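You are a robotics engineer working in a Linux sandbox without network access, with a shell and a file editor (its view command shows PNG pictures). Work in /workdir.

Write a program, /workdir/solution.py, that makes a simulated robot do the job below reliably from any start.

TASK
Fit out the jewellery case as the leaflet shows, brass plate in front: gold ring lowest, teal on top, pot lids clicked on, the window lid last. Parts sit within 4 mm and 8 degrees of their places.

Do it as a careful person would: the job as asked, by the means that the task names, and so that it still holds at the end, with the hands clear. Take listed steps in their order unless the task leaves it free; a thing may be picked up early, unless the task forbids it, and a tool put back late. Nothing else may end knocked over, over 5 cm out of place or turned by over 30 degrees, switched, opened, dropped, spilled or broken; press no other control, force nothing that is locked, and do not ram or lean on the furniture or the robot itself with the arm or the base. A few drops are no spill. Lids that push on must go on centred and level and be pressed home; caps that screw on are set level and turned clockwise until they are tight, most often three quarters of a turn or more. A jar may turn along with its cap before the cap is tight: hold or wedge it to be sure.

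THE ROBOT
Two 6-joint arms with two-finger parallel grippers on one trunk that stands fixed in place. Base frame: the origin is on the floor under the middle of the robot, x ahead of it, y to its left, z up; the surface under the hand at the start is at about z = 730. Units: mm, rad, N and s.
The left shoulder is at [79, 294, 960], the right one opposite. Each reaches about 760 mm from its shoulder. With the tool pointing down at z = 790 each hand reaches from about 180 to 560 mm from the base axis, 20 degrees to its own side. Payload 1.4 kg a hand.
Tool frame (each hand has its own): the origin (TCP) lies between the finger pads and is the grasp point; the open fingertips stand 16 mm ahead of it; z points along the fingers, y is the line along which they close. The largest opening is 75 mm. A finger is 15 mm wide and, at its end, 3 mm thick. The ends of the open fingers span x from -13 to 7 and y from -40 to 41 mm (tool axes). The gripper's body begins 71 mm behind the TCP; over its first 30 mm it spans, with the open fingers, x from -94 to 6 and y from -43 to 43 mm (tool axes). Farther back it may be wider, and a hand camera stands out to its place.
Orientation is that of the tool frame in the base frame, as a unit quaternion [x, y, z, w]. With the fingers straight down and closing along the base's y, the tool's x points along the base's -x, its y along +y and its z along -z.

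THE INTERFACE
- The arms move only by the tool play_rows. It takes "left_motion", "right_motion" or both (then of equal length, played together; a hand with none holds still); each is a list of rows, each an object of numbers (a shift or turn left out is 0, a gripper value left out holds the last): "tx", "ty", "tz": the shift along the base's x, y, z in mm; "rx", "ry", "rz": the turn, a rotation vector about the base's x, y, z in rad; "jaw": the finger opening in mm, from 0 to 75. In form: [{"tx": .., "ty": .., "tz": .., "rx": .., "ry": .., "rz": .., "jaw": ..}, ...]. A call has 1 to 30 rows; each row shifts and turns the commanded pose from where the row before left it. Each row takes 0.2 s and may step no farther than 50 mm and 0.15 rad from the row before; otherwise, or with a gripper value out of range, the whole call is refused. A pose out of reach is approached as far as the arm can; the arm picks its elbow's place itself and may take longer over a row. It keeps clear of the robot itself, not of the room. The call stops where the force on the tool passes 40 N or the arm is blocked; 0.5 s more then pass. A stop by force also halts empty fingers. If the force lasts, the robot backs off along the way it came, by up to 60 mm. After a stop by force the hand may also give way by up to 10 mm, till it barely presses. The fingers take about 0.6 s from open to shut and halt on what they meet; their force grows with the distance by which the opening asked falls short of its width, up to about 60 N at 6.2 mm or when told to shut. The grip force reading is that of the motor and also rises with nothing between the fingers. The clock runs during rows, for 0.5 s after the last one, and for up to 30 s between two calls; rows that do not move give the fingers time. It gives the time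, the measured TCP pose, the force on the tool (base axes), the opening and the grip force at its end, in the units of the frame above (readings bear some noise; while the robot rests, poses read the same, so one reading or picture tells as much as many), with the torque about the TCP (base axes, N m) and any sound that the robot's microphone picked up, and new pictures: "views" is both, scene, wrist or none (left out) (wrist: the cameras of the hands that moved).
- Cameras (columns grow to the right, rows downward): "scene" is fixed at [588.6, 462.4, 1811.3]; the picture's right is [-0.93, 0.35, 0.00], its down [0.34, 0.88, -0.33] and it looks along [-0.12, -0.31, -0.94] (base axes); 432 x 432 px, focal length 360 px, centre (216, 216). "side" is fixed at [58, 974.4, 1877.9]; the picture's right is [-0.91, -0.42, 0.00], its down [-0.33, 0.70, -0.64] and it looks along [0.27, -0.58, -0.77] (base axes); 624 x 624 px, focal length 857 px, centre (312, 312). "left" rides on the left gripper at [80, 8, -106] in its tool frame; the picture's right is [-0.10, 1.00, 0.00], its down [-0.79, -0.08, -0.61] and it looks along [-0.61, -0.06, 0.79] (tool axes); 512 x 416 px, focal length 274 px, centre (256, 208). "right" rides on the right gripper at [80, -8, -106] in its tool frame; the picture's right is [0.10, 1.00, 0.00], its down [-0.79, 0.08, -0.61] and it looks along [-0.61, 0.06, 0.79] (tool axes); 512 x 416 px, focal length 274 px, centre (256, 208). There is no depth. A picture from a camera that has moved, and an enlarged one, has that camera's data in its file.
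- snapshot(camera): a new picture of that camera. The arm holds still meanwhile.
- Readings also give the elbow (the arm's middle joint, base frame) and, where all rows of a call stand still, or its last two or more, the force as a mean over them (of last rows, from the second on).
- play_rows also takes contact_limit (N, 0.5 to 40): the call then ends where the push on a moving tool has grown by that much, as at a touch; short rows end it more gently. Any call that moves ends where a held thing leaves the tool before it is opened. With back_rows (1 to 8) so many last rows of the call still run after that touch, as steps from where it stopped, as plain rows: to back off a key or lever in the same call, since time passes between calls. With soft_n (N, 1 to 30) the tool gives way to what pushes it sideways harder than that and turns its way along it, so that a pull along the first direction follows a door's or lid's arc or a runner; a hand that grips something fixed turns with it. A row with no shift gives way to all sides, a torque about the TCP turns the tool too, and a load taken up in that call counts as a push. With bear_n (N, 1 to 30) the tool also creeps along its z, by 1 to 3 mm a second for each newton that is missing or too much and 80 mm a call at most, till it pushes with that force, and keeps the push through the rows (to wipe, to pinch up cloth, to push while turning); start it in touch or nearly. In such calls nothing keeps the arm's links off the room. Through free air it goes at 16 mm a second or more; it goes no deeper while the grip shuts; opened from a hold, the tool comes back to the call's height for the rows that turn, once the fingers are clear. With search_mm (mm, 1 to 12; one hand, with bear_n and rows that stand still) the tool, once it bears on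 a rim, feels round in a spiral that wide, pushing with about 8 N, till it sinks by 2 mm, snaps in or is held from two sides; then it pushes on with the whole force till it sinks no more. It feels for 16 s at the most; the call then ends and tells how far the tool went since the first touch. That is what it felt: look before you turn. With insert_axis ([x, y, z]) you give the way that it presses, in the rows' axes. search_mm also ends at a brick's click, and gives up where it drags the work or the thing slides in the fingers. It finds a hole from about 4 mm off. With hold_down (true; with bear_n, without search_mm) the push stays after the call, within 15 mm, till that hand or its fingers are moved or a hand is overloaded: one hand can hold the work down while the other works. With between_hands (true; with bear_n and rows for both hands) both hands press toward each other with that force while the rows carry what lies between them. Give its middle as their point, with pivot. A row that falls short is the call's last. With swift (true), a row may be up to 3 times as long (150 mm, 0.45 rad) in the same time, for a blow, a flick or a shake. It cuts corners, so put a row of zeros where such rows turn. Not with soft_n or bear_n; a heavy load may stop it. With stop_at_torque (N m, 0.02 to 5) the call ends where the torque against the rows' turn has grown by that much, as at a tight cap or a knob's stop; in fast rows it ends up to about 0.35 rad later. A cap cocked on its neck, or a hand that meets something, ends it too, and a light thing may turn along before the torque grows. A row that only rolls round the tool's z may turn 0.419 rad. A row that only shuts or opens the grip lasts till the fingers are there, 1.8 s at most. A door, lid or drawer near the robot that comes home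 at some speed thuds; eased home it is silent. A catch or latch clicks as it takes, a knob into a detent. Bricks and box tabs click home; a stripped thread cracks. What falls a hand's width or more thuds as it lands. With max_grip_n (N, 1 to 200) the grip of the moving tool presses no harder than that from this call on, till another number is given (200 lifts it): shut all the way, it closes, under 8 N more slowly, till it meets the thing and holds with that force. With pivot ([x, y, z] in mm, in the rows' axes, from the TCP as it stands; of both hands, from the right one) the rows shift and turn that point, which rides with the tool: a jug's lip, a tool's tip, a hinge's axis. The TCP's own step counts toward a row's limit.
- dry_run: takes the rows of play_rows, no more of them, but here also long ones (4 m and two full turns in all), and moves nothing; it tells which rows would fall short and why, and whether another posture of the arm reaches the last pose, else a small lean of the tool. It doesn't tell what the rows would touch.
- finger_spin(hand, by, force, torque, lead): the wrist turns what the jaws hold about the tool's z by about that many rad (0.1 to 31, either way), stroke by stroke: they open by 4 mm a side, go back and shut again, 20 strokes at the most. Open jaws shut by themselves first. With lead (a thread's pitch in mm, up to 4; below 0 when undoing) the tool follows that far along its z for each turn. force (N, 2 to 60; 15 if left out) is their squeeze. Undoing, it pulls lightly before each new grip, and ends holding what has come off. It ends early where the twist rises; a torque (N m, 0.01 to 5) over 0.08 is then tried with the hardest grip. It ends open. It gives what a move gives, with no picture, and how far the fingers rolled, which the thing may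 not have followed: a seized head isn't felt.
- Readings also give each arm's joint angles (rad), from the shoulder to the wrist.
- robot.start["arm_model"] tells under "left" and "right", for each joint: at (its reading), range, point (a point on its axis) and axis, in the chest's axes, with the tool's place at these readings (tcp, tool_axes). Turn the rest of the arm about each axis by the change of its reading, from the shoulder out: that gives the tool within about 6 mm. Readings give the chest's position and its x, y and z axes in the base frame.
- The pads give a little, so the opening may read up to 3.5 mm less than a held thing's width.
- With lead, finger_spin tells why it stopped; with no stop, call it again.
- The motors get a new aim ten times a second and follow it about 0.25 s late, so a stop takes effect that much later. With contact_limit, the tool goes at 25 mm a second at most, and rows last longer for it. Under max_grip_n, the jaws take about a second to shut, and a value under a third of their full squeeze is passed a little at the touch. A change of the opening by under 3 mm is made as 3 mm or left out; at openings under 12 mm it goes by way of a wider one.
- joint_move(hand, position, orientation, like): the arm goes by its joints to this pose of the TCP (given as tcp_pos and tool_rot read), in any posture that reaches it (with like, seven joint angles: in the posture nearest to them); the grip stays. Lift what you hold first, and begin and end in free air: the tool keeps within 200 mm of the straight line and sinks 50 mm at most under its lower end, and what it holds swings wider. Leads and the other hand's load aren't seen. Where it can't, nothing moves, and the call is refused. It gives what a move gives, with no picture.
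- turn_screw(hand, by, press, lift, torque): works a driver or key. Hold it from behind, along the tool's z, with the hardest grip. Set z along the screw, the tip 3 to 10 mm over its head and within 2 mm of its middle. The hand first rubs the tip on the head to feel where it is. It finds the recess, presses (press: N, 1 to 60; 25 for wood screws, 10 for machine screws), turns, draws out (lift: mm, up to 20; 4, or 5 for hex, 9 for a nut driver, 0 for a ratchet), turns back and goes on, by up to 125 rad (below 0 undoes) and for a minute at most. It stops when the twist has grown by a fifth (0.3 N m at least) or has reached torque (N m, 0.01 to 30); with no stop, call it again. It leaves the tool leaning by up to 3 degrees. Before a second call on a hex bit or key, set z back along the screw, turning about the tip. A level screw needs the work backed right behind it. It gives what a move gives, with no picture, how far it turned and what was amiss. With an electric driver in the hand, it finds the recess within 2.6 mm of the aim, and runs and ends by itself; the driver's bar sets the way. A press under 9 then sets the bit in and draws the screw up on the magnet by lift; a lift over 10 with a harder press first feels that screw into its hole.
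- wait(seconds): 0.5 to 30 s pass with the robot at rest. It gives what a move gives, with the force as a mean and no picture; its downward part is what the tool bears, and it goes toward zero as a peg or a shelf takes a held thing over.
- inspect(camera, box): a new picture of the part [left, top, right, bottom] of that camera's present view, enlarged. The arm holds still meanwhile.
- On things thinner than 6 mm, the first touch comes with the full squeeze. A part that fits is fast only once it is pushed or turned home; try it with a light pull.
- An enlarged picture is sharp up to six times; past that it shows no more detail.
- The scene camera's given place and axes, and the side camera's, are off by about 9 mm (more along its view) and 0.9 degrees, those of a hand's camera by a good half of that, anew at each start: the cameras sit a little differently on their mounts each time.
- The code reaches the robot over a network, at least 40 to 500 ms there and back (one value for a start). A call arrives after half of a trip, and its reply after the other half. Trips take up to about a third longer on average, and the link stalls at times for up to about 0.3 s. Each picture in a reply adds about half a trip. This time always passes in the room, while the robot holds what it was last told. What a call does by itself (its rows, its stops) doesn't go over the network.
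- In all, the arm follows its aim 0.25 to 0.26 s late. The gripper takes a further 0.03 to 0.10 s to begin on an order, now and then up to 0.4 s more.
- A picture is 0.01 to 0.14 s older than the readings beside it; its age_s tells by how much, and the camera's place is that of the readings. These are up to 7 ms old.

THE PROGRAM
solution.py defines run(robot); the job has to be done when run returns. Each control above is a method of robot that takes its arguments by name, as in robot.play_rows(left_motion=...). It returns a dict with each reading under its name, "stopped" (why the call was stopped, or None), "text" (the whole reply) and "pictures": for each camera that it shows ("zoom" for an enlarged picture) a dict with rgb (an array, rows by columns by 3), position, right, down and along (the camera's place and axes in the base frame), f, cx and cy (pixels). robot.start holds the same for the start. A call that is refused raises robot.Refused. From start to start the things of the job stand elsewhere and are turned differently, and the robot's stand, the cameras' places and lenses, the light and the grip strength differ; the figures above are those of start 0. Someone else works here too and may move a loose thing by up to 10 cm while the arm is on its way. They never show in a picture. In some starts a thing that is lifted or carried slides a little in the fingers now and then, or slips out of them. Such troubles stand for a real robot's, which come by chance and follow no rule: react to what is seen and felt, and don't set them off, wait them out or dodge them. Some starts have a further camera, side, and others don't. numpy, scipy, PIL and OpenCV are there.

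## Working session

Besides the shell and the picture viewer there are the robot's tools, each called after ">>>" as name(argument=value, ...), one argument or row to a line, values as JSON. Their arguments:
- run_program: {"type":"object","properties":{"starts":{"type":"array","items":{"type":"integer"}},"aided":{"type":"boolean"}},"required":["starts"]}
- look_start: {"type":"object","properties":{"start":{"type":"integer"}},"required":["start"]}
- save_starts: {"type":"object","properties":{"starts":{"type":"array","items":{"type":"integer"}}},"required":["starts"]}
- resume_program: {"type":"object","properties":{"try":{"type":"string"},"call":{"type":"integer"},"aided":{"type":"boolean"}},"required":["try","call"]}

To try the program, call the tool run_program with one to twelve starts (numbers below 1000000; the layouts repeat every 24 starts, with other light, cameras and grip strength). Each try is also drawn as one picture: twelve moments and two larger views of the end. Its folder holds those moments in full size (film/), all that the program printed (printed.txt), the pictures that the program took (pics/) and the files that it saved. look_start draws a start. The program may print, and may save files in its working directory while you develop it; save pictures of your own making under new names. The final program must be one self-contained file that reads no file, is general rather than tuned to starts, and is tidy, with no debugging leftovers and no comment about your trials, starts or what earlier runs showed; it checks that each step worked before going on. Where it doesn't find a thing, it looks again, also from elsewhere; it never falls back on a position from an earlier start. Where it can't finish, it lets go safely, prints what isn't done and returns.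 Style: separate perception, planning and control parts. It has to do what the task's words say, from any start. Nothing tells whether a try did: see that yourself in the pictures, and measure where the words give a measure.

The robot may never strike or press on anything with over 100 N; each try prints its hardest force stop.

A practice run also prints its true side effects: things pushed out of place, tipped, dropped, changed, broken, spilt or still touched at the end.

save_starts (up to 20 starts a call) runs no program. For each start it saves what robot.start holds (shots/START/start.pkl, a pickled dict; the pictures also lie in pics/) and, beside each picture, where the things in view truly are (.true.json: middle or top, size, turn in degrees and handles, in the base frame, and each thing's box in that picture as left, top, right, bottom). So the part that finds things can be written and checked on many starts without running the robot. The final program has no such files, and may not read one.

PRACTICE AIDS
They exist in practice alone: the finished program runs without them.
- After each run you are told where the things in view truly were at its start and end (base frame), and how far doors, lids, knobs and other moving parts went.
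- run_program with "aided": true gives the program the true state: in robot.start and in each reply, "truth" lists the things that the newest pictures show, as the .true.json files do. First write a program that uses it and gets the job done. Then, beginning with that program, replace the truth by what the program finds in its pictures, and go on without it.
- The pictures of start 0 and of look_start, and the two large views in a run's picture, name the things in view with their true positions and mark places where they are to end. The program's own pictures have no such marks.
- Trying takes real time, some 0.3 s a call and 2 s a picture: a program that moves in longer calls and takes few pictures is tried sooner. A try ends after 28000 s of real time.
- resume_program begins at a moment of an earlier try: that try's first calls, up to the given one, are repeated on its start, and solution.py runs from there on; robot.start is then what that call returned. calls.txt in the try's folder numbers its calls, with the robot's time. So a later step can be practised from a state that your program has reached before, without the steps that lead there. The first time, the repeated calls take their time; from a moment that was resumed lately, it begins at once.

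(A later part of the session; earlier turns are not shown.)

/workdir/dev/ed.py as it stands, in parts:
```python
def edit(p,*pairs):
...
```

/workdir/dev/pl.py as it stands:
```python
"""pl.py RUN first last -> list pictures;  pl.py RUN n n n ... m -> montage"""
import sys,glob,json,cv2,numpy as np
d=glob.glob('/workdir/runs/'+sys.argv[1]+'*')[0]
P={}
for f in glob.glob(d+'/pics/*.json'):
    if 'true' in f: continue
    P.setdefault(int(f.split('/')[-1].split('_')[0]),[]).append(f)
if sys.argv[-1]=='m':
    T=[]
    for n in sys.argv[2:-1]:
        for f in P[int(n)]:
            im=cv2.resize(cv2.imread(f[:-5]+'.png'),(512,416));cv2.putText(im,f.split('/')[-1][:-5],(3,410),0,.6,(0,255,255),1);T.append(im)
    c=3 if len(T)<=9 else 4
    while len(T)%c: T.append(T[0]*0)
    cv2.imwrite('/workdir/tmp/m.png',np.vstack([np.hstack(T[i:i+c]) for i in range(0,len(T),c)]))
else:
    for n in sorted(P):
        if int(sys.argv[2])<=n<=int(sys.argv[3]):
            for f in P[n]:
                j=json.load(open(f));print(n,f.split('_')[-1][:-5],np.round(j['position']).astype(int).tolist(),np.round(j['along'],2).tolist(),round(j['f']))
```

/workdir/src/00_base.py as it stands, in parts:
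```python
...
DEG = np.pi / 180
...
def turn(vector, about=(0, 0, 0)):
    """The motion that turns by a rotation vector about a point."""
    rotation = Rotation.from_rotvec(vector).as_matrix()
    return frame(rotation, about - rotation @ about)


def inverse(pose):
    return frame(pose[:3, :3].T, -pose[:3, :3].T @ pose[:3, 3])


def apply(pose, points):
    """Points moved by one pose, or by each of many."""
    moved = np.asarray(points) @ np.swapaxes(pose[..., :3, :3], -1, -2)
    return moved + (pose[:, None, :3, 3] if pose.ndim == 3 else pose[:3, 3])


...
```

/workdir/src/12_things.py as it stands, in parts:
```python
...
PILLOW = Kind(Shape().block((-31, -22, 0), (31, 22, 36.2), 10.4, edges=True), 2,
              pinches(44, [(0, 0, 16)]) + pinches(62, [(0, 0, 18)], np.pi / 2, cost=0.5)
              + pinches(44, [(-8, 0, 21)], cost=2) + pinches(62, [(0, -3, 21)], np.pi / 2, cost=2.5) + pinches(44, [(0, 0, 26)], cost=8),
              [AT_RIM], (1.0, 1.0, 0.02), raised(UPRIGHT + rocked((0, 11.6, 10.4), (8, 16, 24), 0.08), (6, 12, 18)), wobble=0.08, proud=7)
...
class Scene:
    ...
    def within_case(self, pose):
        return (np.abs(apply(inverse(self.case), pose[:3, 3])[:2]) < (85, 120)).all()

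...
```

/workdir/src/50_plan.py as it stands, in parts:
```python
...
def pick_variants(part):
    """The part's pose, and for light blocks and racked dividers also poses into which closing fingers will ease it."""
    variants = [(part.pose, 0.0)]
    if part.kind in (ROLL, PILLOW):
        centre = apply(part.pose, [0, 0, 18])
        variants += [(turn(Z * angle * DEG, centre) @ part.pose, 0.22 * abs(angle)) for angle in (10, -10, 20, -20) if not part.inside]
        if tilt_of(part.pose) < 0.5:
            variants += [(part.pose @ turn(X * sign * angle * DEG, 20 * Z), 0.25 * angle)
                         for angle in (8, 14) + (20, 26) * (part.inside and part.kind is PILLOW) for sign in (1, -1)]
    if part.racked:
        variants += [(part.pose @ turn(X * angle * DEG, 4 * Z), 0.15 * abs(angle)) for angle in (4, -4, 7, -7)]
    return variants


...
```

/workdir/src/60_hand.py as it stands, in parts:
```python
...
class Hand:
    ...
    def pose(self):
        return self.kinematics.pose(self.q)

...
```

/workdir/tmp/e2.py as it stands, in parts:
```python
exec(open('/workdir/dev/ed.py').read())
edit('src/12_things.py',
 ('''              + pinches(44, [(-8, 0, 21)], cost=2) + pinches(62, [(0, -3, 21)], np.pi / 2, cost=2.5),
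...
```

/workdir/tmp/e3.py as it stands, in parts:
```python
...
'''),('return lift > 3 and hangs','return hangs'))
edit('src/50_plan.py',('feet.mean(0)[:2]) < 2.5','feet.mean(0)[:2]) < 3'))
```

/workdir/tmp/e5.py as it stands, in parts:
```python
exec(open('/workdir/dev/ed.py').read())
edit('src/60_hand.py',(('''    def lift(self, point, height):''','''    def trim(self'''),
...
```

View /workdir/runs/045_start213/film.png

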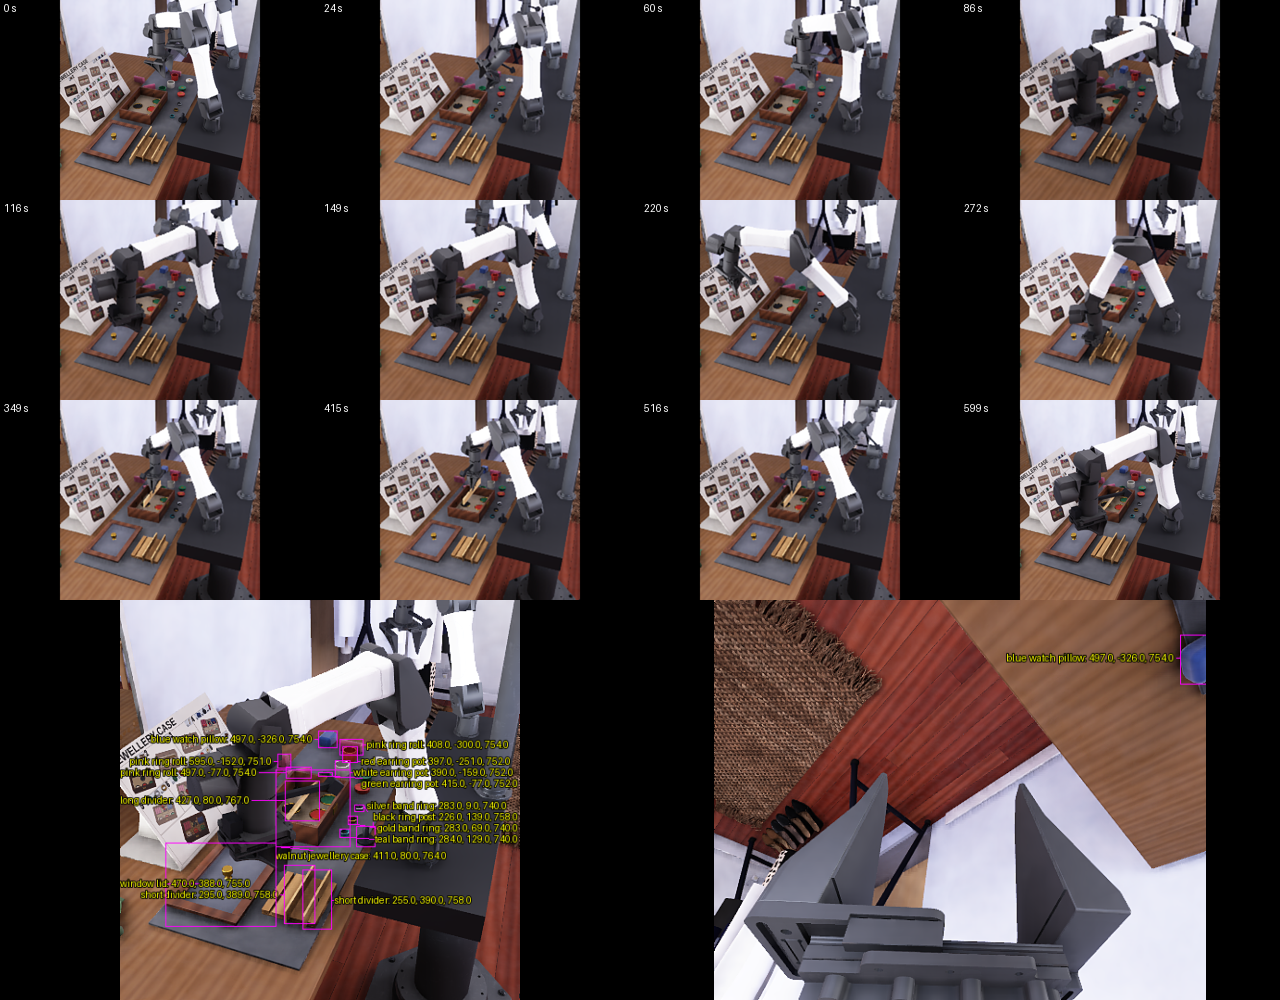

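```bash
cd /workdir && cat src/60_hand.py
```

```text
# ============================================================================ control

STILL = np.zeros(6)
SHOULDER = np.eye(6)[1]


def surest_step(rows, error, allowed, scatter):
    """The joint step, with some of the allowed joints, that promises the least error given the scatter of a step."""
    def step_with(used):
        chosen = rows * used
        return np.linalg.solve(chosen.T @ chosen + np.eye(6) / 0.1 ** 2, chosen.T @ error)

    def promise(step):
        return np.sum((error - rows @ step) ** 2) + np.sum((rows * scatter(step) * (step != 0)) ** 2)

    return min(map(step_with, grid(*[range(1 + each) for each in allowed])[1:]), key=promise)


class Hand:
    """One arm with its gripper and camera. It is steered joint by joint, ahead of each joint's friction."""

    ROW_KEYS = ('tx', 'ty', 'tz', 'rx', 'ry', 'rz')
    ROW_GRAIN = np.repeat([10, 10000], 3)
    STIFFNESS = np.array([80, 80, 80, 10, 10, 10]) * 1e3
    JERK = np.array([0.4, 0.8, 2.5, 0.4, 0.4, 0.4]) / 1e3
    HOP_SCATTER = np.array([1.0, 4, 5, 1.5, 1.2, 1.5]) / 1e3
    KICK = np.array([4, 9, 0, 2.5, 5, 3]) / 1e3

    def __init__(self, robot, side):
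        self.robot, self.side = robot, side
        self.kinematics = Kinematics(robot.start, side)
        self.calibration = Calibration(self.kinematics, robot.start, side)
        self.friction = Friction(self.kinematics)
        self.motor = self.aim = self.kinematics.motor_angles(robot.start, side)
        self.command = self.kinematics.pose(self.aim)
        self.slack = self.heading = STILL
        self.kicks = {sign: self.KICK.copy() for sign in (1, -1)}
        self.snapped = False
        self.grasp = self.load = self.partner = None
        self.reply, self.picture = robot.start, robot.start['pictures'][side]

    @property
    def q(self):
        return self.calibration.links(self.motor, self.slack)

    @property
    def pose(self):
        return self.kinematics.pose(self.q)

    @property
    def gap(self):
        return self.reply[f'{self.side}_finger_gap']

    @property
    def holding(self):
        return bool(self.grasp) and self.gap > max(self.grasp.width - 4.8, self.grasp.width / 2)

    @property
    def cargo(self):
        """Points round the held part, in the tool frame."""
        return apply(inverse(self.grasp.pose), self.load.shape.hull) if self.grasp else np.zeros((0, 3))

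    @property
    def foot(self):
        """The middle of the held part's underside, in the tool frame."""
        return inverse(self.grasp.pose)[:3, 3]

    @property
    def force(self):
        return np.array(self.reply.get(f'{self.side}_mean force', self.reply[f'{self.side}_force']))

    @property
    def body(self):
        return Body(Gripper(self.gap), self.pose)

    def view(self):
        """What the hand's camera sees now."""
        if self.picture is None:
            self.picture = self.listen(self.robot.snapshot(camera=self.side))['pictures'][self.side]
        return View(self.picture, self.pose @ self.calibration.mount, [self.body])

    def closeup(self, point, width=135):
        """An enlarged view of about so many mm round a point."""
        plain = View(self.robot.start['pictures'][self.side], self.pose @ self.calibration.mount, [self.body])
        half = plain.size / 2 * min(width * plain.scale(point) / plain.size[0], 1)
        middle = plain.project(point).clip(half, plain.size - half)
        box = np.r_[middle - half, middle + half].round().astype(int).tolist()
        return View(self.listen(self.robot.inspect(camera=self.side, box=box))['pictures']['zoom'], plain.camera, plain.hands)

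    def aim_for(self, q, direction):
        """The motor aims that bring the links to q, moving in the given directions (0: stay)."""
        motor = q - self.calibration.bias(q - self.calibration.offset) + self.calibration.play * direction
        return motor + self.lead(q, direction)

    def lead(self, q, direction):
        """How far the aims must be ahead of the motors, for friction and for the weight of the held part."""
        lifting = self.kinematics.jacobian(q)[2] * self.load.kind.weight / self.STIFFNESS if self.load else 0
        return self.friction.lead(q, direction) + lifting

    def take_in(self, reply, direction=STILL):
        motor = self.kinematics.motor_angles(reply, self.side)
        drifted = np.clip(self.slack + (motor - self.motor) / np.maximum(self.calibration.play, 5e-4), -1, 1)
        self.reply, self.motor, self.slack = reply, motor, np.where(direction, direction, drifted)
        self.picture = (reply.get('pictures') or {}).get(self.side)
        self.listen(reply)

    def listen(self, reply):
        """Note whether the last that was heard of a lid was its snapping on."""
        for sound in re.findall('snap|click|pop', ' '.join(re.findall('^heard:.*', reply['text'], re.MULTILINE))):
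            self.snapped = self.partner.snapped = sound != 'pop'
        return reply

    def restart(self):
        """Give the robot the present posture as its aim, so that both count rows from the same pose again."""
        self.aim, self.heading = self.kinematics.confined(self.aim_for(self.q, STILL)), STILL
        self.command = pose = self.kinematics.pose(self.aim)
        log('   restart', self.side, pose[:3, 3]) #dev
        try:
            self.take_in(self.robot.joint_move(hand=self.side, position=pose[:3, 3].tolist(), like=list(self.reply[f'{self.side}_joint angles']),
                                               orientation=Rotation.from_matrix(pose[:3, :3]).as_quat().tolist()))
        except self.robot.Refused as refusal:
            raise Trouble(f'the {self.side} arm cannot go on: {refusal}') from refusal

    def play(self, aims, direction=STILL, jaw=None, look=False, **options):
        """Send one row for each set of motor aims, and take in the readings.

        The robot may take a stretched arm that merely trails its aim for a blocked one; it then goes on with the other aims.
        """
        rows, counts = [], []
        for count, aim in enumerate(aims, 1):
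            self.aim = self.kinematics.confined(aim)
            step = difference(self.kinematics.pose(self.aim), self.command)
            parts = int(max(norm(step[:3]) / 49, norm(step[3:]) / 0.148)) + 1
            step = np.round(step / parts * self.ROW_GRAIN) / self.ROW_GRAIN
            rows += [dict(zip(self.ROW_KEYS, step.tolist())) for _ in range(parts)]
            counts += [count] * parts
            self.command = nudged(self.command, step * parts)
        if jaw is not None:
            rows[0]['jaw'] = float(np.clip(jaw, 0, 75))
        for first in range(0, len(rows), 30):
            shown = {'views': 'wrist'} if look and first + 30 >= len(rows) else {}
            reply = self.robot.play_rows(**{f'{self.side}_motion': rows[first:first + 30]}, **shown, **options)
            self.partner.take_in(reply)
            if not reply['stopped'] and 'out of reach' not in reply['text']:
                continue
            self.take_in(reply)
            self.restart()
            if not reply['stopped']:
                raise OutOfReach(f'the {self.side} arm fell short')
            stall = re.search(r'row (\d+).*the arm was blocked;', reply['stopped'])
            count = counts[min(first + int(stall[1]), len(counts)) - 1] if stall else 0
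            log('   stall', count, 'of', len(aims), 1e3 * (aims[count - 1] - self.motor), self.force, reply['stopped'][:70]) #dev
            if not stall or np.abs(aims[count - 1] - self.motor).max() > 0.085:
                raise Blocked(f'the {self.side} arm stopped: {reply["stopped"]}')
            if aims[count:]:
                self.play(aims[count:], direction, jaw, look, **options)
            return
        self.take_in(reply, direction)

    def follow(self, path, speed=32.0, free=True, **options):
        """Move along a list of joint angles at about so many mm a row, easing in at the end."""
        path = np.array([self.q, *path])
        poses = [self.kinematics.pose(q) for q in path]
        steps = np.array([difference(b, a) for a, b in itertools.pairwise(poses)])
        lengths = np.r_[0, np.cumsum(np.max([norm(steps[:, :3], axis=1), 280 * norm(steps[:, 3:], axis=1),
                                             200 * np.abs(np.diff(path, axis=0)).max(1)], axis=0) + 1e-6)]
        left, stride = [0.0], min(speed, 3.0)
        while left[-1] + 1.3 * stride < lengths[-1]:
            left.append(left[-1] + stride)
            stride = min(speed, stride * 1.9, (lengths[-1] - left[-1]) / 2 + 3)
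        rows = np.array([np.interp(lengths[-1] - np.array(left[::-1]), lengths, column) for column in path.T]).T
        aims = [self.aim_for(path[0], 0.8 * np.sign(rows[0] - path[0]) * (np.abs(rows[0] - path[0]) > 0.002))]
        direction, mark, run = STILL, path[0], STILL
        for q in rows:
            moved = np.abs(q - mark) > 0.002
            heading = np.where(moved, np.sign(q - mark), direction)
            run = np.where(heading == direction, run, 0) + np.abs(q - mark) * moved
            direction, mark = heading, np.where(moved, q, mark)
            aims.append(self.aim_for(q, direction))
        self.heading = direction
        self.play(aims + aims[-1:], direction * (run > 0.006), **options)
        if free and np.abs(self.q - path[-1]).max() < 0.025:
            if self.load and self.load.kind.weight > 1: log('   leads', direction * (run > 0.015), 1e3 * (self.aim - self.motor - self.lead(self.q, direction)), self.kinematics.jacobian(self.q)[2] / 80) #dev
            self.friction.learn(self.q, self.heading * (run > 0.015), self.aim - self.motor - self.lead(self.q, direction))

    def go(self, poses, **options):
        """Move the tool through a list of poses."""
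        self.follow([self.kinematics.nearest(pose) for pose in poses], **options)

    def travel(self, poses, **options):
        """Move through free air, and make sure of arriving."""
        try:
            self.go(poses, **options)
            if np.abs(self.q - self.kinematics.nearest(poses[-1])).max() < 0.035:
                return
            log('   off goal', (self.q - self.kinematics.solve(poses[-1])[0]) * 1e3) #dev
            self.restart()
        except OutOfReach:
            pass
        self.go(straight(self.pose, poses[-1]), **options)

    def set_jaw(self, opening, **options):
        """Open or shut the fingers; a stall of the arm, which may halt them, has them told again."""
        aim = self.aim
        self.play([aim], jaw=opening, **options)
        if not np.allclose(aim, self.aim):
            self.play([self.aim], jaw=opening, **options)

    def relax(self):
        """Stop pressing on whatever the tool touches."""
        self.heading = STILL
        self.play([self.aim_for(self.q, STILL)] * 2)

    def rise(self):
        """Stop pressing, and draw the hand straight up to where it can travel; if it is blocked, it breaks away first."""
        for outward in (0, 15, 30, 30):
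            with contextlib.suppress(Blocked):
                self.relax()
                return self.go(straight(self.pose, hover_over(shift(Z * 10) @ self.pose, self.cargo)), speed=12, free=False)
            with contextlib.suppress(Blocked):
                q = self.kinematics.nearest(shift([outward, 0, 25]) @ self.pose)
                self.play([self.aim_for(q, np.sign(q - self.q))] * 2)
        raise Blocked(f'the {self.side} arm cannot be raised')

    def miss(self, goal, point):
        """By how much the tool is off a goal: the shift that a point of it lacks, and the turn."""
        return np.r_[apply(goal, point) - apply(self.pose, point), difference(goal, self.pose)[3:]]

    def creep(self, goal, point, tolerance):
        """Make one small step to a goal, weighing the miss of a point on the tool and the turn by a tolerance.

        A joint that goes on in its last direction makes a surer step than one that has to turn round, and
        the elbow moves in jerks, so of all sets of joints the one is used that promises the least miss.
        """
        q, error = self.q, self.miss(goal, point) / tolerance
        rows = self.kinematics.jacobian(q, apply(self.pose, point)) / np.array(tolerance)[:, None]
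        step = surest_step(rows, error, [1] * 6, lambda each: self.JERK + 0.6 * self.friction.NOISE * (np.sign(each) != self.heading))
        step /= max(1, np.abs(step).max() / 0.06)
        direction = np.sign(step)
        fresh = self.aim_for(q + step, direction * np.where(np.abs(step) < 0.008, 0.9, 1.0))
        aim = np.where((direction == self.heading) | (direction == 0), self.aim + step, fresh)
        self.heading = np.where(direction, direction, self.heading)
        # The robot ignores very small steps, so the shoulder is rocked within its friction on the way.
        self.play([aim - SHOULDER * 0.012 * (self.heading[1] or 1), aim, aim])

    def hop(self, step):
        """Turn joints by small angles, one after the other and each from rest, while friction holds the others."""
        direction, start = np.sign(step), self.motor
        stroke = step + self.calibration.play * (direction - self.slack) * np.abs(direction)
        kicks = np.where(direction > 0, self.kicks[1], -self.kicks[-1])
        rest = start + self.lead(self.q, STILL)
        driven = start + stroke + self.lead(self.q, direction) + kicks
        aims = [rest]
        for joint in np.eye(6, dtype=bool)[direction != 0]:
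            rest = rest + stroke * joint
            aims += [np.where(joint, driven, rest)] * 3 + [rest]
        self.heading = STILL
        self.play(aims)
        _hops.append((_R.calls, self.side, step, stroke, self.motor - start, kicks)) #dev
        made = (self.motor - start) * direction
        shortfall = np.clip(np.abs(stroke) - made, -0.006, 0.006) + 0.002 * (made < 0.25 * np.abs(stroke))
        for sign, learnt in self.kicks.items():
            learnt += 0.35 * shortfall * (direction == sign) * (1 - SHOULDER)
            learnt.clip(self.KICK - 0.011, self.KICK + 0.011, out=learnt)

    def poise(self, goal, point, weights, tolerance, height):
        """Hold a point on the tool at a height from which the shoulder alone will swing it to a goal.

        The weights turn the miss that it would have there into shares of what is allowed. The last corrections are
        made without the shoulder and the elbow, which cannot make fine steps. Tells whether none was needed.
        """
        q = self.kinematics.nearest(goal)
        start = self.kinematics.pose(q + SHOULDER * height / self.kinematics.jacobian(q, apply(goal, point))[2, 1])
        for count in range(8):
            miss, rows = self.miss(start, point), self.kinematics.jacobian(self.q, apply(self.pose, point))
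            at_goal = weights @ (np.eye(6) - np.outer(rows[:, 1], np.eye(6)[2]) / rows[2, 1])
            error, effects = at_goal @ miss, at_goal @ rows
            log('   poise', error, '%.1f' % miss[2]) #dev
            if np.abs(error).max() < (1 if count else 1.3) and -5 < miss[2] < 1.2:
                return count == 0
            step = surest_step(effects, error, [1, 0, 0, 1, 1, not self.load.kind.round], lambda _: self.HOP_SCATTER)
            lack = miss[2] - rows[2] @ step
            if np.abs(error - effects @ step).max() < 0.95 and np.abs(step).max() < 0.03:
                self.hop(step + SHOULDER * lack / rows[2, 1] * (not -5 < lack < 1.2))
            else:
                self.creep(start, point, tolerance)
        return False

    def swing(self, point, level, sense=1):
        """Lower (sense -1: raise) a point on the tool to a level by the shoulder alone, until it is held up; gives how far it is short."""
        for extra in (0, 0.004, 0.009):
            here = apply(self.pose, point)
            if sense * (here[2] - level) < 1.2:
                break
            self.hop(SHOULDER * ((level - here[2]) / self.kinematics.jacobian(self.q, here)[2, 1] + sense * extra))
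        return sense * (apply(self.pose, point)[2] - level)

    def trim(self, goal, point, tolerance, tries=5):
        """Bring a point on the tool to where it is at the goal."""
        for _ in range(tries):
            if np.abs(self.miss(goal, point) / tolerance).max() < 1:
                break
            self.creep(goal, point, tolerance)
        log('   trim', _, self.miss(goal, point) * [1, 1, 1, 1e3, 1e3, 1e3]) #dev

    def sink(self, goal, point, tolerance, stride=4.0):
        """Lower a point on the tool to its goal step by step, until it is held up; gives how far it is short."""
        height = least = -self.miss(goal, point)[2]
        waits = 0
        while height > 1.2 and waits < 3:
            stage = shift(Z * max(height - (3 if waits else stride), 0)) @ goal
            self.creep(stage, point, tolerance)
            height = -self.miss(goal, point)[2]
            log('   sink %.1f' % height, self.miss(stage, point) * [1, 1, 1, 1e3, 1e3, 1e3], self.force[2]) #dev
            waits = 0 if height < least - 1 else waits + 1 + (self.force[2] > 6.5)
            least = min(least, height)
        return height

    def yield_to(self, forces, point):
        """Let a point on the tool follow one force after the other along a floor, with the motors aimed past their friction."""
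        rows = self.kinematics.jacobian(self.q, point)[:3]
        headings = np.linalg.solve(rows[:, :3], unit(np.array(forces) * [1, 1, 0.01]).T).T
        directions = np.pad(np.clip(headings * 2000, -1, 1), ((0, 0), (0, 3)))
        self.play([self.aim_for(self.q, direction) + force @ rows / self.STIFFNESS for force, direction in zip(forces, directions)])

    def press(self, force):
        """Push down with the fingertips, with a further force that grows slowly; it leans half as much as they do."""
        push = force * unit(self.pose[:3, 2] - Z)
        change = self.kinematics.jacobian(self.q, apply(self.pose, Gripper.TIP * Z))[:3].T @ push / self.STIFFNESS
        self.play([self.aim + share * change for share in (0.25, 0.5, 0.75, 1, 1, 1)])
```

```bash
cd /workdir && python3 - <<'E'
exec(open('/workdir/dev/ed.py').read())
edit('src/12_things.py',("        return (np.abs(apply(inverse(self.case), pose[:3, 3])[:2]) < (85, 120)).all()","        return bool((np.abs(apply(inverse(self.case), pose[:3, 3])[:2]) < (85, 120)).all())"))
edit('src/50_plan.py',("""            variants += [(part.pose @ turn(X * sign * angle * DEG, 20 * Z), 0.25 * angle)
                         for angle in (8, 14) + (20, 26) * (part.inside and part.kind is PILLOW) for sign in (1, -1)]
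""","""            angles = (8, 14, 20, 26) if part.inside and part.kind is PILLOW else (8, 14)
            variants += [(part.pose @ turn(X * sign * angle * DEG, 20 * Z), 0.25 * angle) for angle in angles for sign in (1, -1)]
"""))
E
python3 dev/pl.py 045_start213 0 200 2>&1 | tail -12; ls runs/045_start213 runs/045_start213/film; sed -n 1,175p src/50_plan.py
```

```text
90 right [327, 28, 1132] [0.0, 0.61, -0.79] 274
94 left [399, 166, 941] [-0.05, -0.62, -0.78] 274
106 left [406, 163, 931] [-0.04, -0.61, -0.79] 274
108 left [406, 164, 948] [-0.02, -0.62, -0.78] 274
120 left [405, 164, 948] [-0.02, -0.63, -0.78] 274
131 left [406, 164, 947] [-0.02, -0.63, -0.78] 274
142 left [405, 163, 946] [-0.02, -0.63, -0.78] 274
153 left [405, 164, 946] [-0.02, -0.63, -0.78] 274
164 left [405, 163, 947] [-0.02, -0.63, -0.78] 274
174 left [405, 164, 948] [-0.02, -0.63, -0.78] 274
185 left [405, 163, 947] [-0.02, -0.63, -0.78] 274
196 left [404, 164, 946] [-0.02, -0.62, -0.78] 274
runs/045_start213:
calls.txt
film
film.png
pics
printed.txt
solution.py

runs/045_start213/film:
00_0s.png
01_24s.png
02_60s.png
03_86s.png
04_116s.png
05_149s.png
06_220s.png
07_272s.png
08_349s.png
09_415s.png
10_516s.png
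11_599s.png


# ============================================================================ planning

CRUISE = MAT + 74
Move = namedtuple('Move', 'hand grasp start opening release parting halt cost')


def bearing(hand, point):
    way = point - hand.kinematics.base
    return np.arctan2(way[1], way[0])


def view_poses(hand, point, distances, leans, scene, floor=CRUISE):
    """Safe postures in which the camera sees a point clear of the fingers: joint angles and cameras."""
    axes = np.array([tool_axes(yaw + bearing(hand, point), lean, side) for yaw, lean, side in grid(span(1.5, 0.375), leans, span(0.4, 0.4))])
    ahead = np.array([distance * unit(np.array([0, -above, 1])) for distance, above in grid(distances, [0.25, 0.42])])
    poses = np.repeat(axes, len(ahead), axis=0)
    poses[:, :3, 3] = point - apply(axes @ hand.calibration.mount, ahead).reshape(-1, 3)
    q, room = hand.kinematics.solve(poses)
    poses, q = poses[room > 0.14], q[room > 0.14]
    skin = apply(poses, Gripper(75).skin()[::2])
    safe = (skin[..., 2].min(1) > floor) & (stand_room(skin).min(1) > 25) & (scene.leaflet_room(skin).min(1) > 25)
    return q[safe], poses[safe] @ hand.calibration.mount


def sight(cameras, spots, scene):
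    """How well each camera shows each spot beyond its fingers and over the case's walls, and the direction in which it sees it."""
    way = spots - cameras[:, None, :3, 3]
    x, y, z = np.moveaxis(way @ cameras[:, :3, :3], -1, 0)
    framed = (np.abs(x) < 0.8 * z) & (y > -0.66 * z) & (y < -0.16 * z)
    at_rim = spots + way * np.maximum(scene.case[2, 3] + RIM - spots[:, 2:], 0) / way[..., 2:]
    walled, open_above = (largest(np.abs(apply(inverse(scene.case), points)[..., :2]) - (INNER_X, INNER_Y)) < 0 for points in (spots, at_rim))
    return framed * (open_above | ~walled) * np.abs(unit(way)[..., 2]) ** 1.5 * np.minimum(300 / norm(way, axis=-1), 1.3), unit(way)


def lookout(hand, scene, spots, known=(), floor=CRUISE + 10):
    """The posture that adds most to what the known views show of some spots, and how much it adds."""
    options = [view_poses(hand, spot, [220, 290, 370, 460], np.arange(-0.45, 0.8, 0.2), scene, floor) for spot in spots[::len(spots) // 9 + 1]]
    q, cameras = map(np.concatenate, zip(*options))
    if not len(q):
        return None, 0.0
    gain, directions = sight(cameras, spots, scene)
    for view in known:
        quality, direction = sight(view.camera[None], spots, scene)
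        alike = np.exp(-(norm(directions - direction, axis=-1) / 0.35) ** 2)
        gain *= 1 - np.minimum(quality / 0.6, 1) * (0.6 + 0.4 * alike)
    gain = gain.mean(1) / (1 + 0.04 * np.abs(q - hand.q).sum(1))
    return q[gain.argmax()], gain.max()


def end_view(hands, scene, part):
    """The hand, and its posture, whose camera best shows one end of a long part."""
    middle, length, options = apply(part.pose, part.shape.core.mean(0)), part.pose[:3, 0], []
    for hand in hands:
        q, cameras = view_poses(hand, middle, [220, 290, 370], np.arange(-0.45, 0.8, 0.2), scene, CRUISE + 10)
        for posture, eye in zip(q, cameras[:, :3, 3]):
            end = middle + length * np.sign((eye - middle) @ length) * part.shape.bounds[1][0]
            hidden = any(body.hides(end[None] - 5 * Z, eye)[0] for body in scene.bodies(but=part))
            options.append((min(abs(unit(eye - middle) @ length), 0.8) - norm(eye - middle) / 1500 - hidden, hand, posture))
    if not options:
        raise Trouble(f'no camera can be brought to look at the {part.name}')
    return max(options, key=lambda option: option[0])[1:]


def clearance(limbs, others):
    return (norm(limbs[:, None, :3] - others[:, :3], axis=-1) - limbs[:, None, 3] - others[:, 3]).min()


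def watch_post(helper, hand, scene, part, pose):
    """A posture, clear of the working hand, from which the helper best sees what that hand's camera cannot of a held part."""
    tool, middle = pose @ hand.grasp.pose, apply(pose, part.shape.core.mean(0))
    working = np.vstack([hand.kinematics.limbs(q) for q in (hand.q, hand.kinematics.solve(shift(-30 * Z) @ tool)[0])])
    q, cameras = view_poses(helper, middle, [270, 330, 400, 480], np.arange(-0.1, 1.1, 0.15), scene, CRUISE + 5)
    way = unit(cameras[:, :3, 3] - middle)
    merit = (0.25 + np.abs(way @ tool[:3, 1])) * np.minimum(way[:, 2] / 0.5, 1) / norm(cameras[:, :3, 3] - middle, axis=1) ** 0.5
    core = apply(pose, part.shape.core)
    blockers = [Body(Gripper(hand.gap), tool), Body(CASE, scene.case)]
    options = []
    for k in np.argsort(-merit):
        if clearance(helper.kinematics.limbs(q[k]), working) > 55:
            view = View(helper.robot.start['pictures'][helper.side], cameras[k], [Body(Gripper(75), helper.kinematics.pose(q[k]))])
            options.append((merit[k] * view.sees(core, blockers, 15).mean(), k))
            if len(options) == 40:
                break
    for _, k in sorted(options, reverse=True):
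        path = helper.kinematics.solve(np.array(route(helper, helper.kinematics.pose(q[k]), scene)))[0]
        if min(clearance(helper.kinematics.limbs(each), working) for each in path) > 45:
            return q[k]
    return None


def calibration_tour(hand, scene, count):
    """Postures that differ as much as they can and all show the case from safely above."""
    options = view_poses(hand, apply(scene.case, [0, 0, 30]), [230, 300, 380], [-0.15, 0.1, 0.35, 0.6], scene, MAT + 120)[0]
    chosen, scale = [hand.q], np.array([1, 1.5, 1.2, 1.2, 2, 0.6])
    while len(chosen) <= min(count, len(options)):
        chosen.append(options[norm((options[:, None] - chosen) * scale, axis=2).min(1).argmax()])
    tour, rest = chosen[:1], chosen[1:]
    while rest:
        tour.append(rest.pop(int(np.argmin(np.abs(np.array(rest) - tour[-1]).max(1)))))
    return tour[1:]


def straight(start, goal):
    """Poses along the straight way from one pose to another."""
    step = difference(goal, start)
    count = int(max(norm(step[:3]) / 8, norm(step[3:]) / 0.05)) + 1
    return [nudged(start, step * (k + 1) / count) for k in range(count)]


def route(hand, goal, scene, load=np.zeros((0, 3))):
    """Poses along a way to the goal: up, across at a safe height and clear of the leaflet, and down."""
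    points = np.vstack([Gripper(75).skin(), load])
    first, last = hover_over(hand.pose, load), hover_over(goal, load)
    ends = [hand.kinematics.confined(hand.kinematics.solve(pose)[0]) for pose in (first, last)]
    across = np.array([hover_over(hand.kinematics.pose(q), load) for q in np.linspace(*ends, 25)[1:-1]])
    ramp = np.minimum(np.arange(1, 24), np.arange(23, 0, -1)).clip(0, 4) / 4
    for _ in range(4):
        lack = np.maximum(30 * ramp - scene.leaflet_room(apply(across, points)).min(1), 0)
        across[:, 0, 3] -= np.maximum(lack, gaussian_filter1d(1.5 * lack, 2.5) * ramp)
        lack = np.maximum(25 * ramp - stand_room(apply(across, points)).min(1), 0)
        across[:, [0, 2], 3] += 0.7 * np.maximum(lack, gaussian_filter1d(1.5 * lack, 2.5) * ramp)[:, None]
    return straight(hand.pose, first) + list(across) + [last] + straight(last, goal)


def posture_costs(hand, tools):
    """How awkward it is for an arm to hold its tool at each pose and to lift it from there; a stretched arm is unsteady."""
    q, room = hand.kinematics.solve(tools)
    lifted, lifted_room = hand.kinematics.solve(shift(Z * 70) @ tools)
    room, bend = np.minimum(room, lifted_room + 0.05), (q + lifted)[..., 2] / 2 - hand.kinematics.straight
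    slant = np.arccos(np.clip(-tools[..., 2, 2], -1, 1))
    cost = 1.5 * slant ** 2 + 40 * np.maximum(0.35 - room, 0) ** 2 + 0.1 * q[..., 5] ** 2 + 0.5 * q[..., 4] ** 2
    return np.where((room > 0.03) & (slant < 1.1), cost + 45 * np.maximum(0.75 - bend, 0) ** 2, np.inf)


def crowding_costs(tools, opening, scene, part, ground):
    """How nearly the hand, opened so far, touches other things at each tool pose."""
    skin = Gripper(opening).skin()
    margin = np.interp(skin[:, 2], [-70, -20], [5, 0])
    points = apply(tools, skin)
    above = (points[..., 2] - ground - margin).min(1)
    cost = np.where(above > -0.5, 0.1 * np.maximum(3 - above, 0) ** 2, np.inf) + camera_costs(tools, scene)
    for room in scene.leaflet_room(points).min(1), stand_room(points).min(1) + 3:
        cost += np.where(room > 3, 0.005 * np.maximum(25 - room, 0) ** 2, np.inf)
    row, column = np.nonzero((points[..., 2] < MAT + 70) & np.isfinite(cost)[:, None])
    points, case = points[row, column], Body(CASE, scene.case)
    x, y, _ = points.T.copy()
    for body in scene.bodies(but=part):
        near = np.flatnonzero(np.maximum(np.abs(x - body.pose[0, 3]), np.abs(y - body.pose[1, 3])) < norm(body.high[:2]) + 16)
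        if not len(near):
            continue
        wanted = 4.0 if case.distance(body.pose[None, :3, 3], 60)[0] < 45 else 10.0
        room = np.full(len(tools), wanted)
        np.minimum.at(room, row[near], body.distance(points[near], 16) - margin[column[near]])
        cost += np.where(room > 0.05 * wanted, 4 * (1 - room / wanted) ** 2, np.inf)
    return cost


def release_opening(width):
    return min(max(width + 4, 13), 75)


def pick_openings(width):
    """Openings with which to come down on a thing, each with its cost."""
    return [(min(width + 20, 75), 0.0), (min(width + 10, 75), 1.0), (release_opening(width), 3.0)]


def release_openings(width):
    """Openings with which to let go of a thing, each with its cost."""
    return [(opening, 0.15 * cost) for opening, cost in pick_openings(width)]


def repeat_costs(hand, tools, part):
    """How much each tool pose resembles those with which the hand has had no luck at this part."""
```

```bash
cd /workdir && sed -n 1,110p src/20_arm.py; cat dev/pl.py dev/mk.py
```

```text
# ============================================================================ models of the arms

JOINTS = [0, 1, 3, 4, 5, 6]
STAND_TOP = 876.0


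def _spin(axis, angles):
    """Rotation matrices about one coordinate axis for an array of angles."""
    i, j = (axis + 1) % 3, (axis + 2) % 3
    out = np.zeros(np.shape(angles) + (3, 3))
    out[..., axis, axis] = 1
    out[..., i, i] = out[..., j, j] = np.cos(angles)
    out[..., j, i] = np.sin(angles)
    out[..., i, j] = -out[..., j, i]
    return out


def stand_room(points):
    """How far points are from where the robot halts before its own stand: the top plate and the two pedestals on it."""
    x, y, z = np.moveaxis(points, -1, 0)
    plate = np.max([x - 163, z - STAND_TOP, np.abs(y) - 450], axis=0)
    return np.minimum(plate, np.maximum(np.hypot(x - 60, np.abs(y) - 300) - 75, z - 1060))


class Kinematics:
    """A yaw joint, three pitch joints, a side joint and a roll joint, solved in closed form.

    Angles are counted right-handed from the pose with arm and tool pointing straight up.
    """

    ZERO = np.array([0, 0, 0, 0, np.pi / 2, 0])

    def __init__(self, start, side):
        model = start['arm_model'][side]
        points = np.array(model['point'])[JOINTS] + np.round(start['chest position'])
        axes = unit(np.array(model['axis'])[JOINTS])
        motion, at, along = np.eye(4), [], []
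        for point, axis, angle in zip(points, axes, self.ZERO - np.array(model['at'])[JOINTS]):
            at.append(apply(motion, point))
            along.append(motion[:3, :3] @ axis)
            motion = motion @ turn(axis * angle, point)
        tcp = apply(motion, model['tcp'] + np.round(start['chest position']))
        wrist = np.r_[at[5][:2], at[4][2]]
        self.signs = np.sign(np.sum(along * np.array([Z, Y, Y, Y, X, Z]), axis=1))
        self.limits = np.sort(self.angles(np.array(model['range']).T), axis=0)
        self.base = np.r_[at[0][:2], at[1][2]]
        self.links = np.diff([self.base, at[1], at[2], at[3], wrist, tcp], axis=0) * [1, 0, 1]
        self.straight = -np.arctan2(self.links[2, 0], self.links[2, 2])

    def angles(self, readings):
        return (np.asarray(readings)[..., JOINTS] - self.ZERO) * self.signs

    def chain(self, q):
        """The tool pose, a point on each joint axis, and the axes."""
        rotation, point, points, axes = np.eye(3), self.base, [], []
        for axis, angle, link in zip((2, 1, 1, 1, 0, 2), q, (0, 1, 2, 3, None, 4)):
            points.append(point)
            axes.append(rotation[:, axis])
            rotation = rotation @ _spin(axis, angle)
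            if link is not None:
                point = point + rotation @ self.links[link]
        return frame(rotation, point), np.array(points), np.array(axes)

    def pose(self, q):
        return self.chain(q)[0]

    def jacobian(self, q, point=None):
        pose, points, axes = self.chain(q)
        point = pose[:3, 3] if point is None else point
        return np.vstack([np.cross(axes, point - points).T, axes.T])

    def solve(self, poses):
        """Elbow-up joint angles for one pose or many, and how far they are from any limit."""
        rotation = poses[..., :3, :3]
        wrist = poses[..., :3, 3] - rotation @ self.links[4] - self.base
        heading = np.arctan2(wrist[..., 1], wrist[..., 0])
        local = _spin(2, -heading) @ rotation
        pitch = np.arctan2(local[..., 0, 2], local[..., 2, 2]) % (2 * np.pi)
        out = np.hypot(wrist[..., 0], wrist[..., 1]) - self.links[0, 0] - self.links[3, 2] * np.sin(pitch)
        up = wrist[..., 2] - self.links[3, 2] * np.cos(pitch)
        upper, fore = norm(self.links[1]), norm(self.links[2])
        cosine = (out ** 2 + up ** 2 - upper ** 2 - fore ** 2) / (2 * upper * fore)
        bend = np.arccos(np.clip(cosine, -1, 1))
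        shoulder = np.arctan2(out, up) - np.arctan2(fore * np.sin(bend), upper + fore * np.cos(bend))
        elbow = bend + self.straight
        q = np.stack([heading, shoulder, elbow, pitch - shoulder - elbow,
                      -np.arcsin(np.clip(local[..., 1, 2], -1, 1)),
                      np.arctan2(local[..., 1, 0], local[..., 1, 1])], -1)
        room = np.minimum(q - self.limits[0], self.limits[1] - q).min(-1)
        return q, np.minimum(room, np.where(cosine < 1, bend - 0.2, 0.8 - cosine))

    def confined(self, q):
        """The nearest joint angles that the arm can be told to take."""
        low = self.limits[0].copy()
        low[2] = self.straight + 0.1
        return np.clip(q, low + 0.005, self.limits[1] - 0.005)

    def nearest(self, pose):
        """Joint angles for a pose; where it is out of reach, the tool leans as little as will bring it there."""
        across = unit(np.cross(Z, pose[:3, 3] - self.base))
        q, room = self.solve(pose)
        if room < 0.03:
            leans = np.array(sorted(span(0.6, 0.01), key=abs))
            q, room = self.solve(np.array([turn(across * lean, pose[:3, 3]) @ pose for lean in leans]))
            q = q[np.argmax(np.minimum(room, 0.03) - 0.1 * np.abs(leans))]
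        return self.confined(q)

    def limbs(self, q):
        """Balls, as centre and radius, that cover the arm and its hand."""
"""pl.py RUN first last -> list pictures;  pl.py RUN n n n ... m -> montage"""
import sys,glob,json,cv2,numpy as np
d=glob.glob('/workdir/runs/'+sys.argv[1]+'*')[0]
P={}
for f in glob.glob(d+'/pics/*.json'):
    if 'true' in f: continue
    P.setdefault(int(f.split('/')[-1].split('_')[0]),[]).append(f)
if sys.argv[-1]=='m':
    T=[]
    for n in sys.argv[2:-1]:
        for f in P[int(n)]:
            im=cv2.resize(cv2.imread(f[:-5]+'.png'),(512,416));cv2.putText(im,f.split('/')[-1][:-5],(3,410),0,.6,(0,255,255),1);T.append(im)
    c=3 if len(T)<=9 else 4
    while len(T)%c: T.append(T[0]*0)
    cv2.imwrite('/workdir/tmp/m.png',np.vstack([np.hstack(T[i:i+c]) for i in range(0,len(T),c)]))
else:
    for n in sorted(P):
        if int(sys.argv[2])<=n<=int(sys.argv[3]):
            for f in P[n]:
                j=json.load(open(f));print(n,f.split('_')[-1][:-5],np.round(j['position']).astype(int).tolist(),np.round(j['along'],2).tolist(),round(j['f']))
"""mk.py [stop=K] [from=RUN:K] [extra.py]  -> solution.py with the dev harness"""
import sys,glob,base64,zlib,pickle,py_compile
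s=''.join(open(f).read() for f in sorted(glob.glob('/workdir/src/*.py')));stop=99;state='';extra=''
for a in sys.argv[1:]:
    if a.startswith('stop='): stop=int(a[5:])
    elif a.startswith('from='):
        run,k=a[5:].split(':');run=glob.glob(f'/workdir/runs/{run}*')[0];raw=open(f'{run}/ck{k}.pkl','rb').read();state=base64.b64encode(zlib.compress(raw)).decode();print('resume',run,'call',pickle.loads(raw)['calls'])
    else: extra+=open(a).read()
open('/workdir/solution.py','w').write(s+open('/workdir/dev/harness.py').read()+f'\nSTOP={stop}\nSTATE={state!r}\n'+extra)
py_compile.compile('/workdir/solution.py',doraise=True)
```

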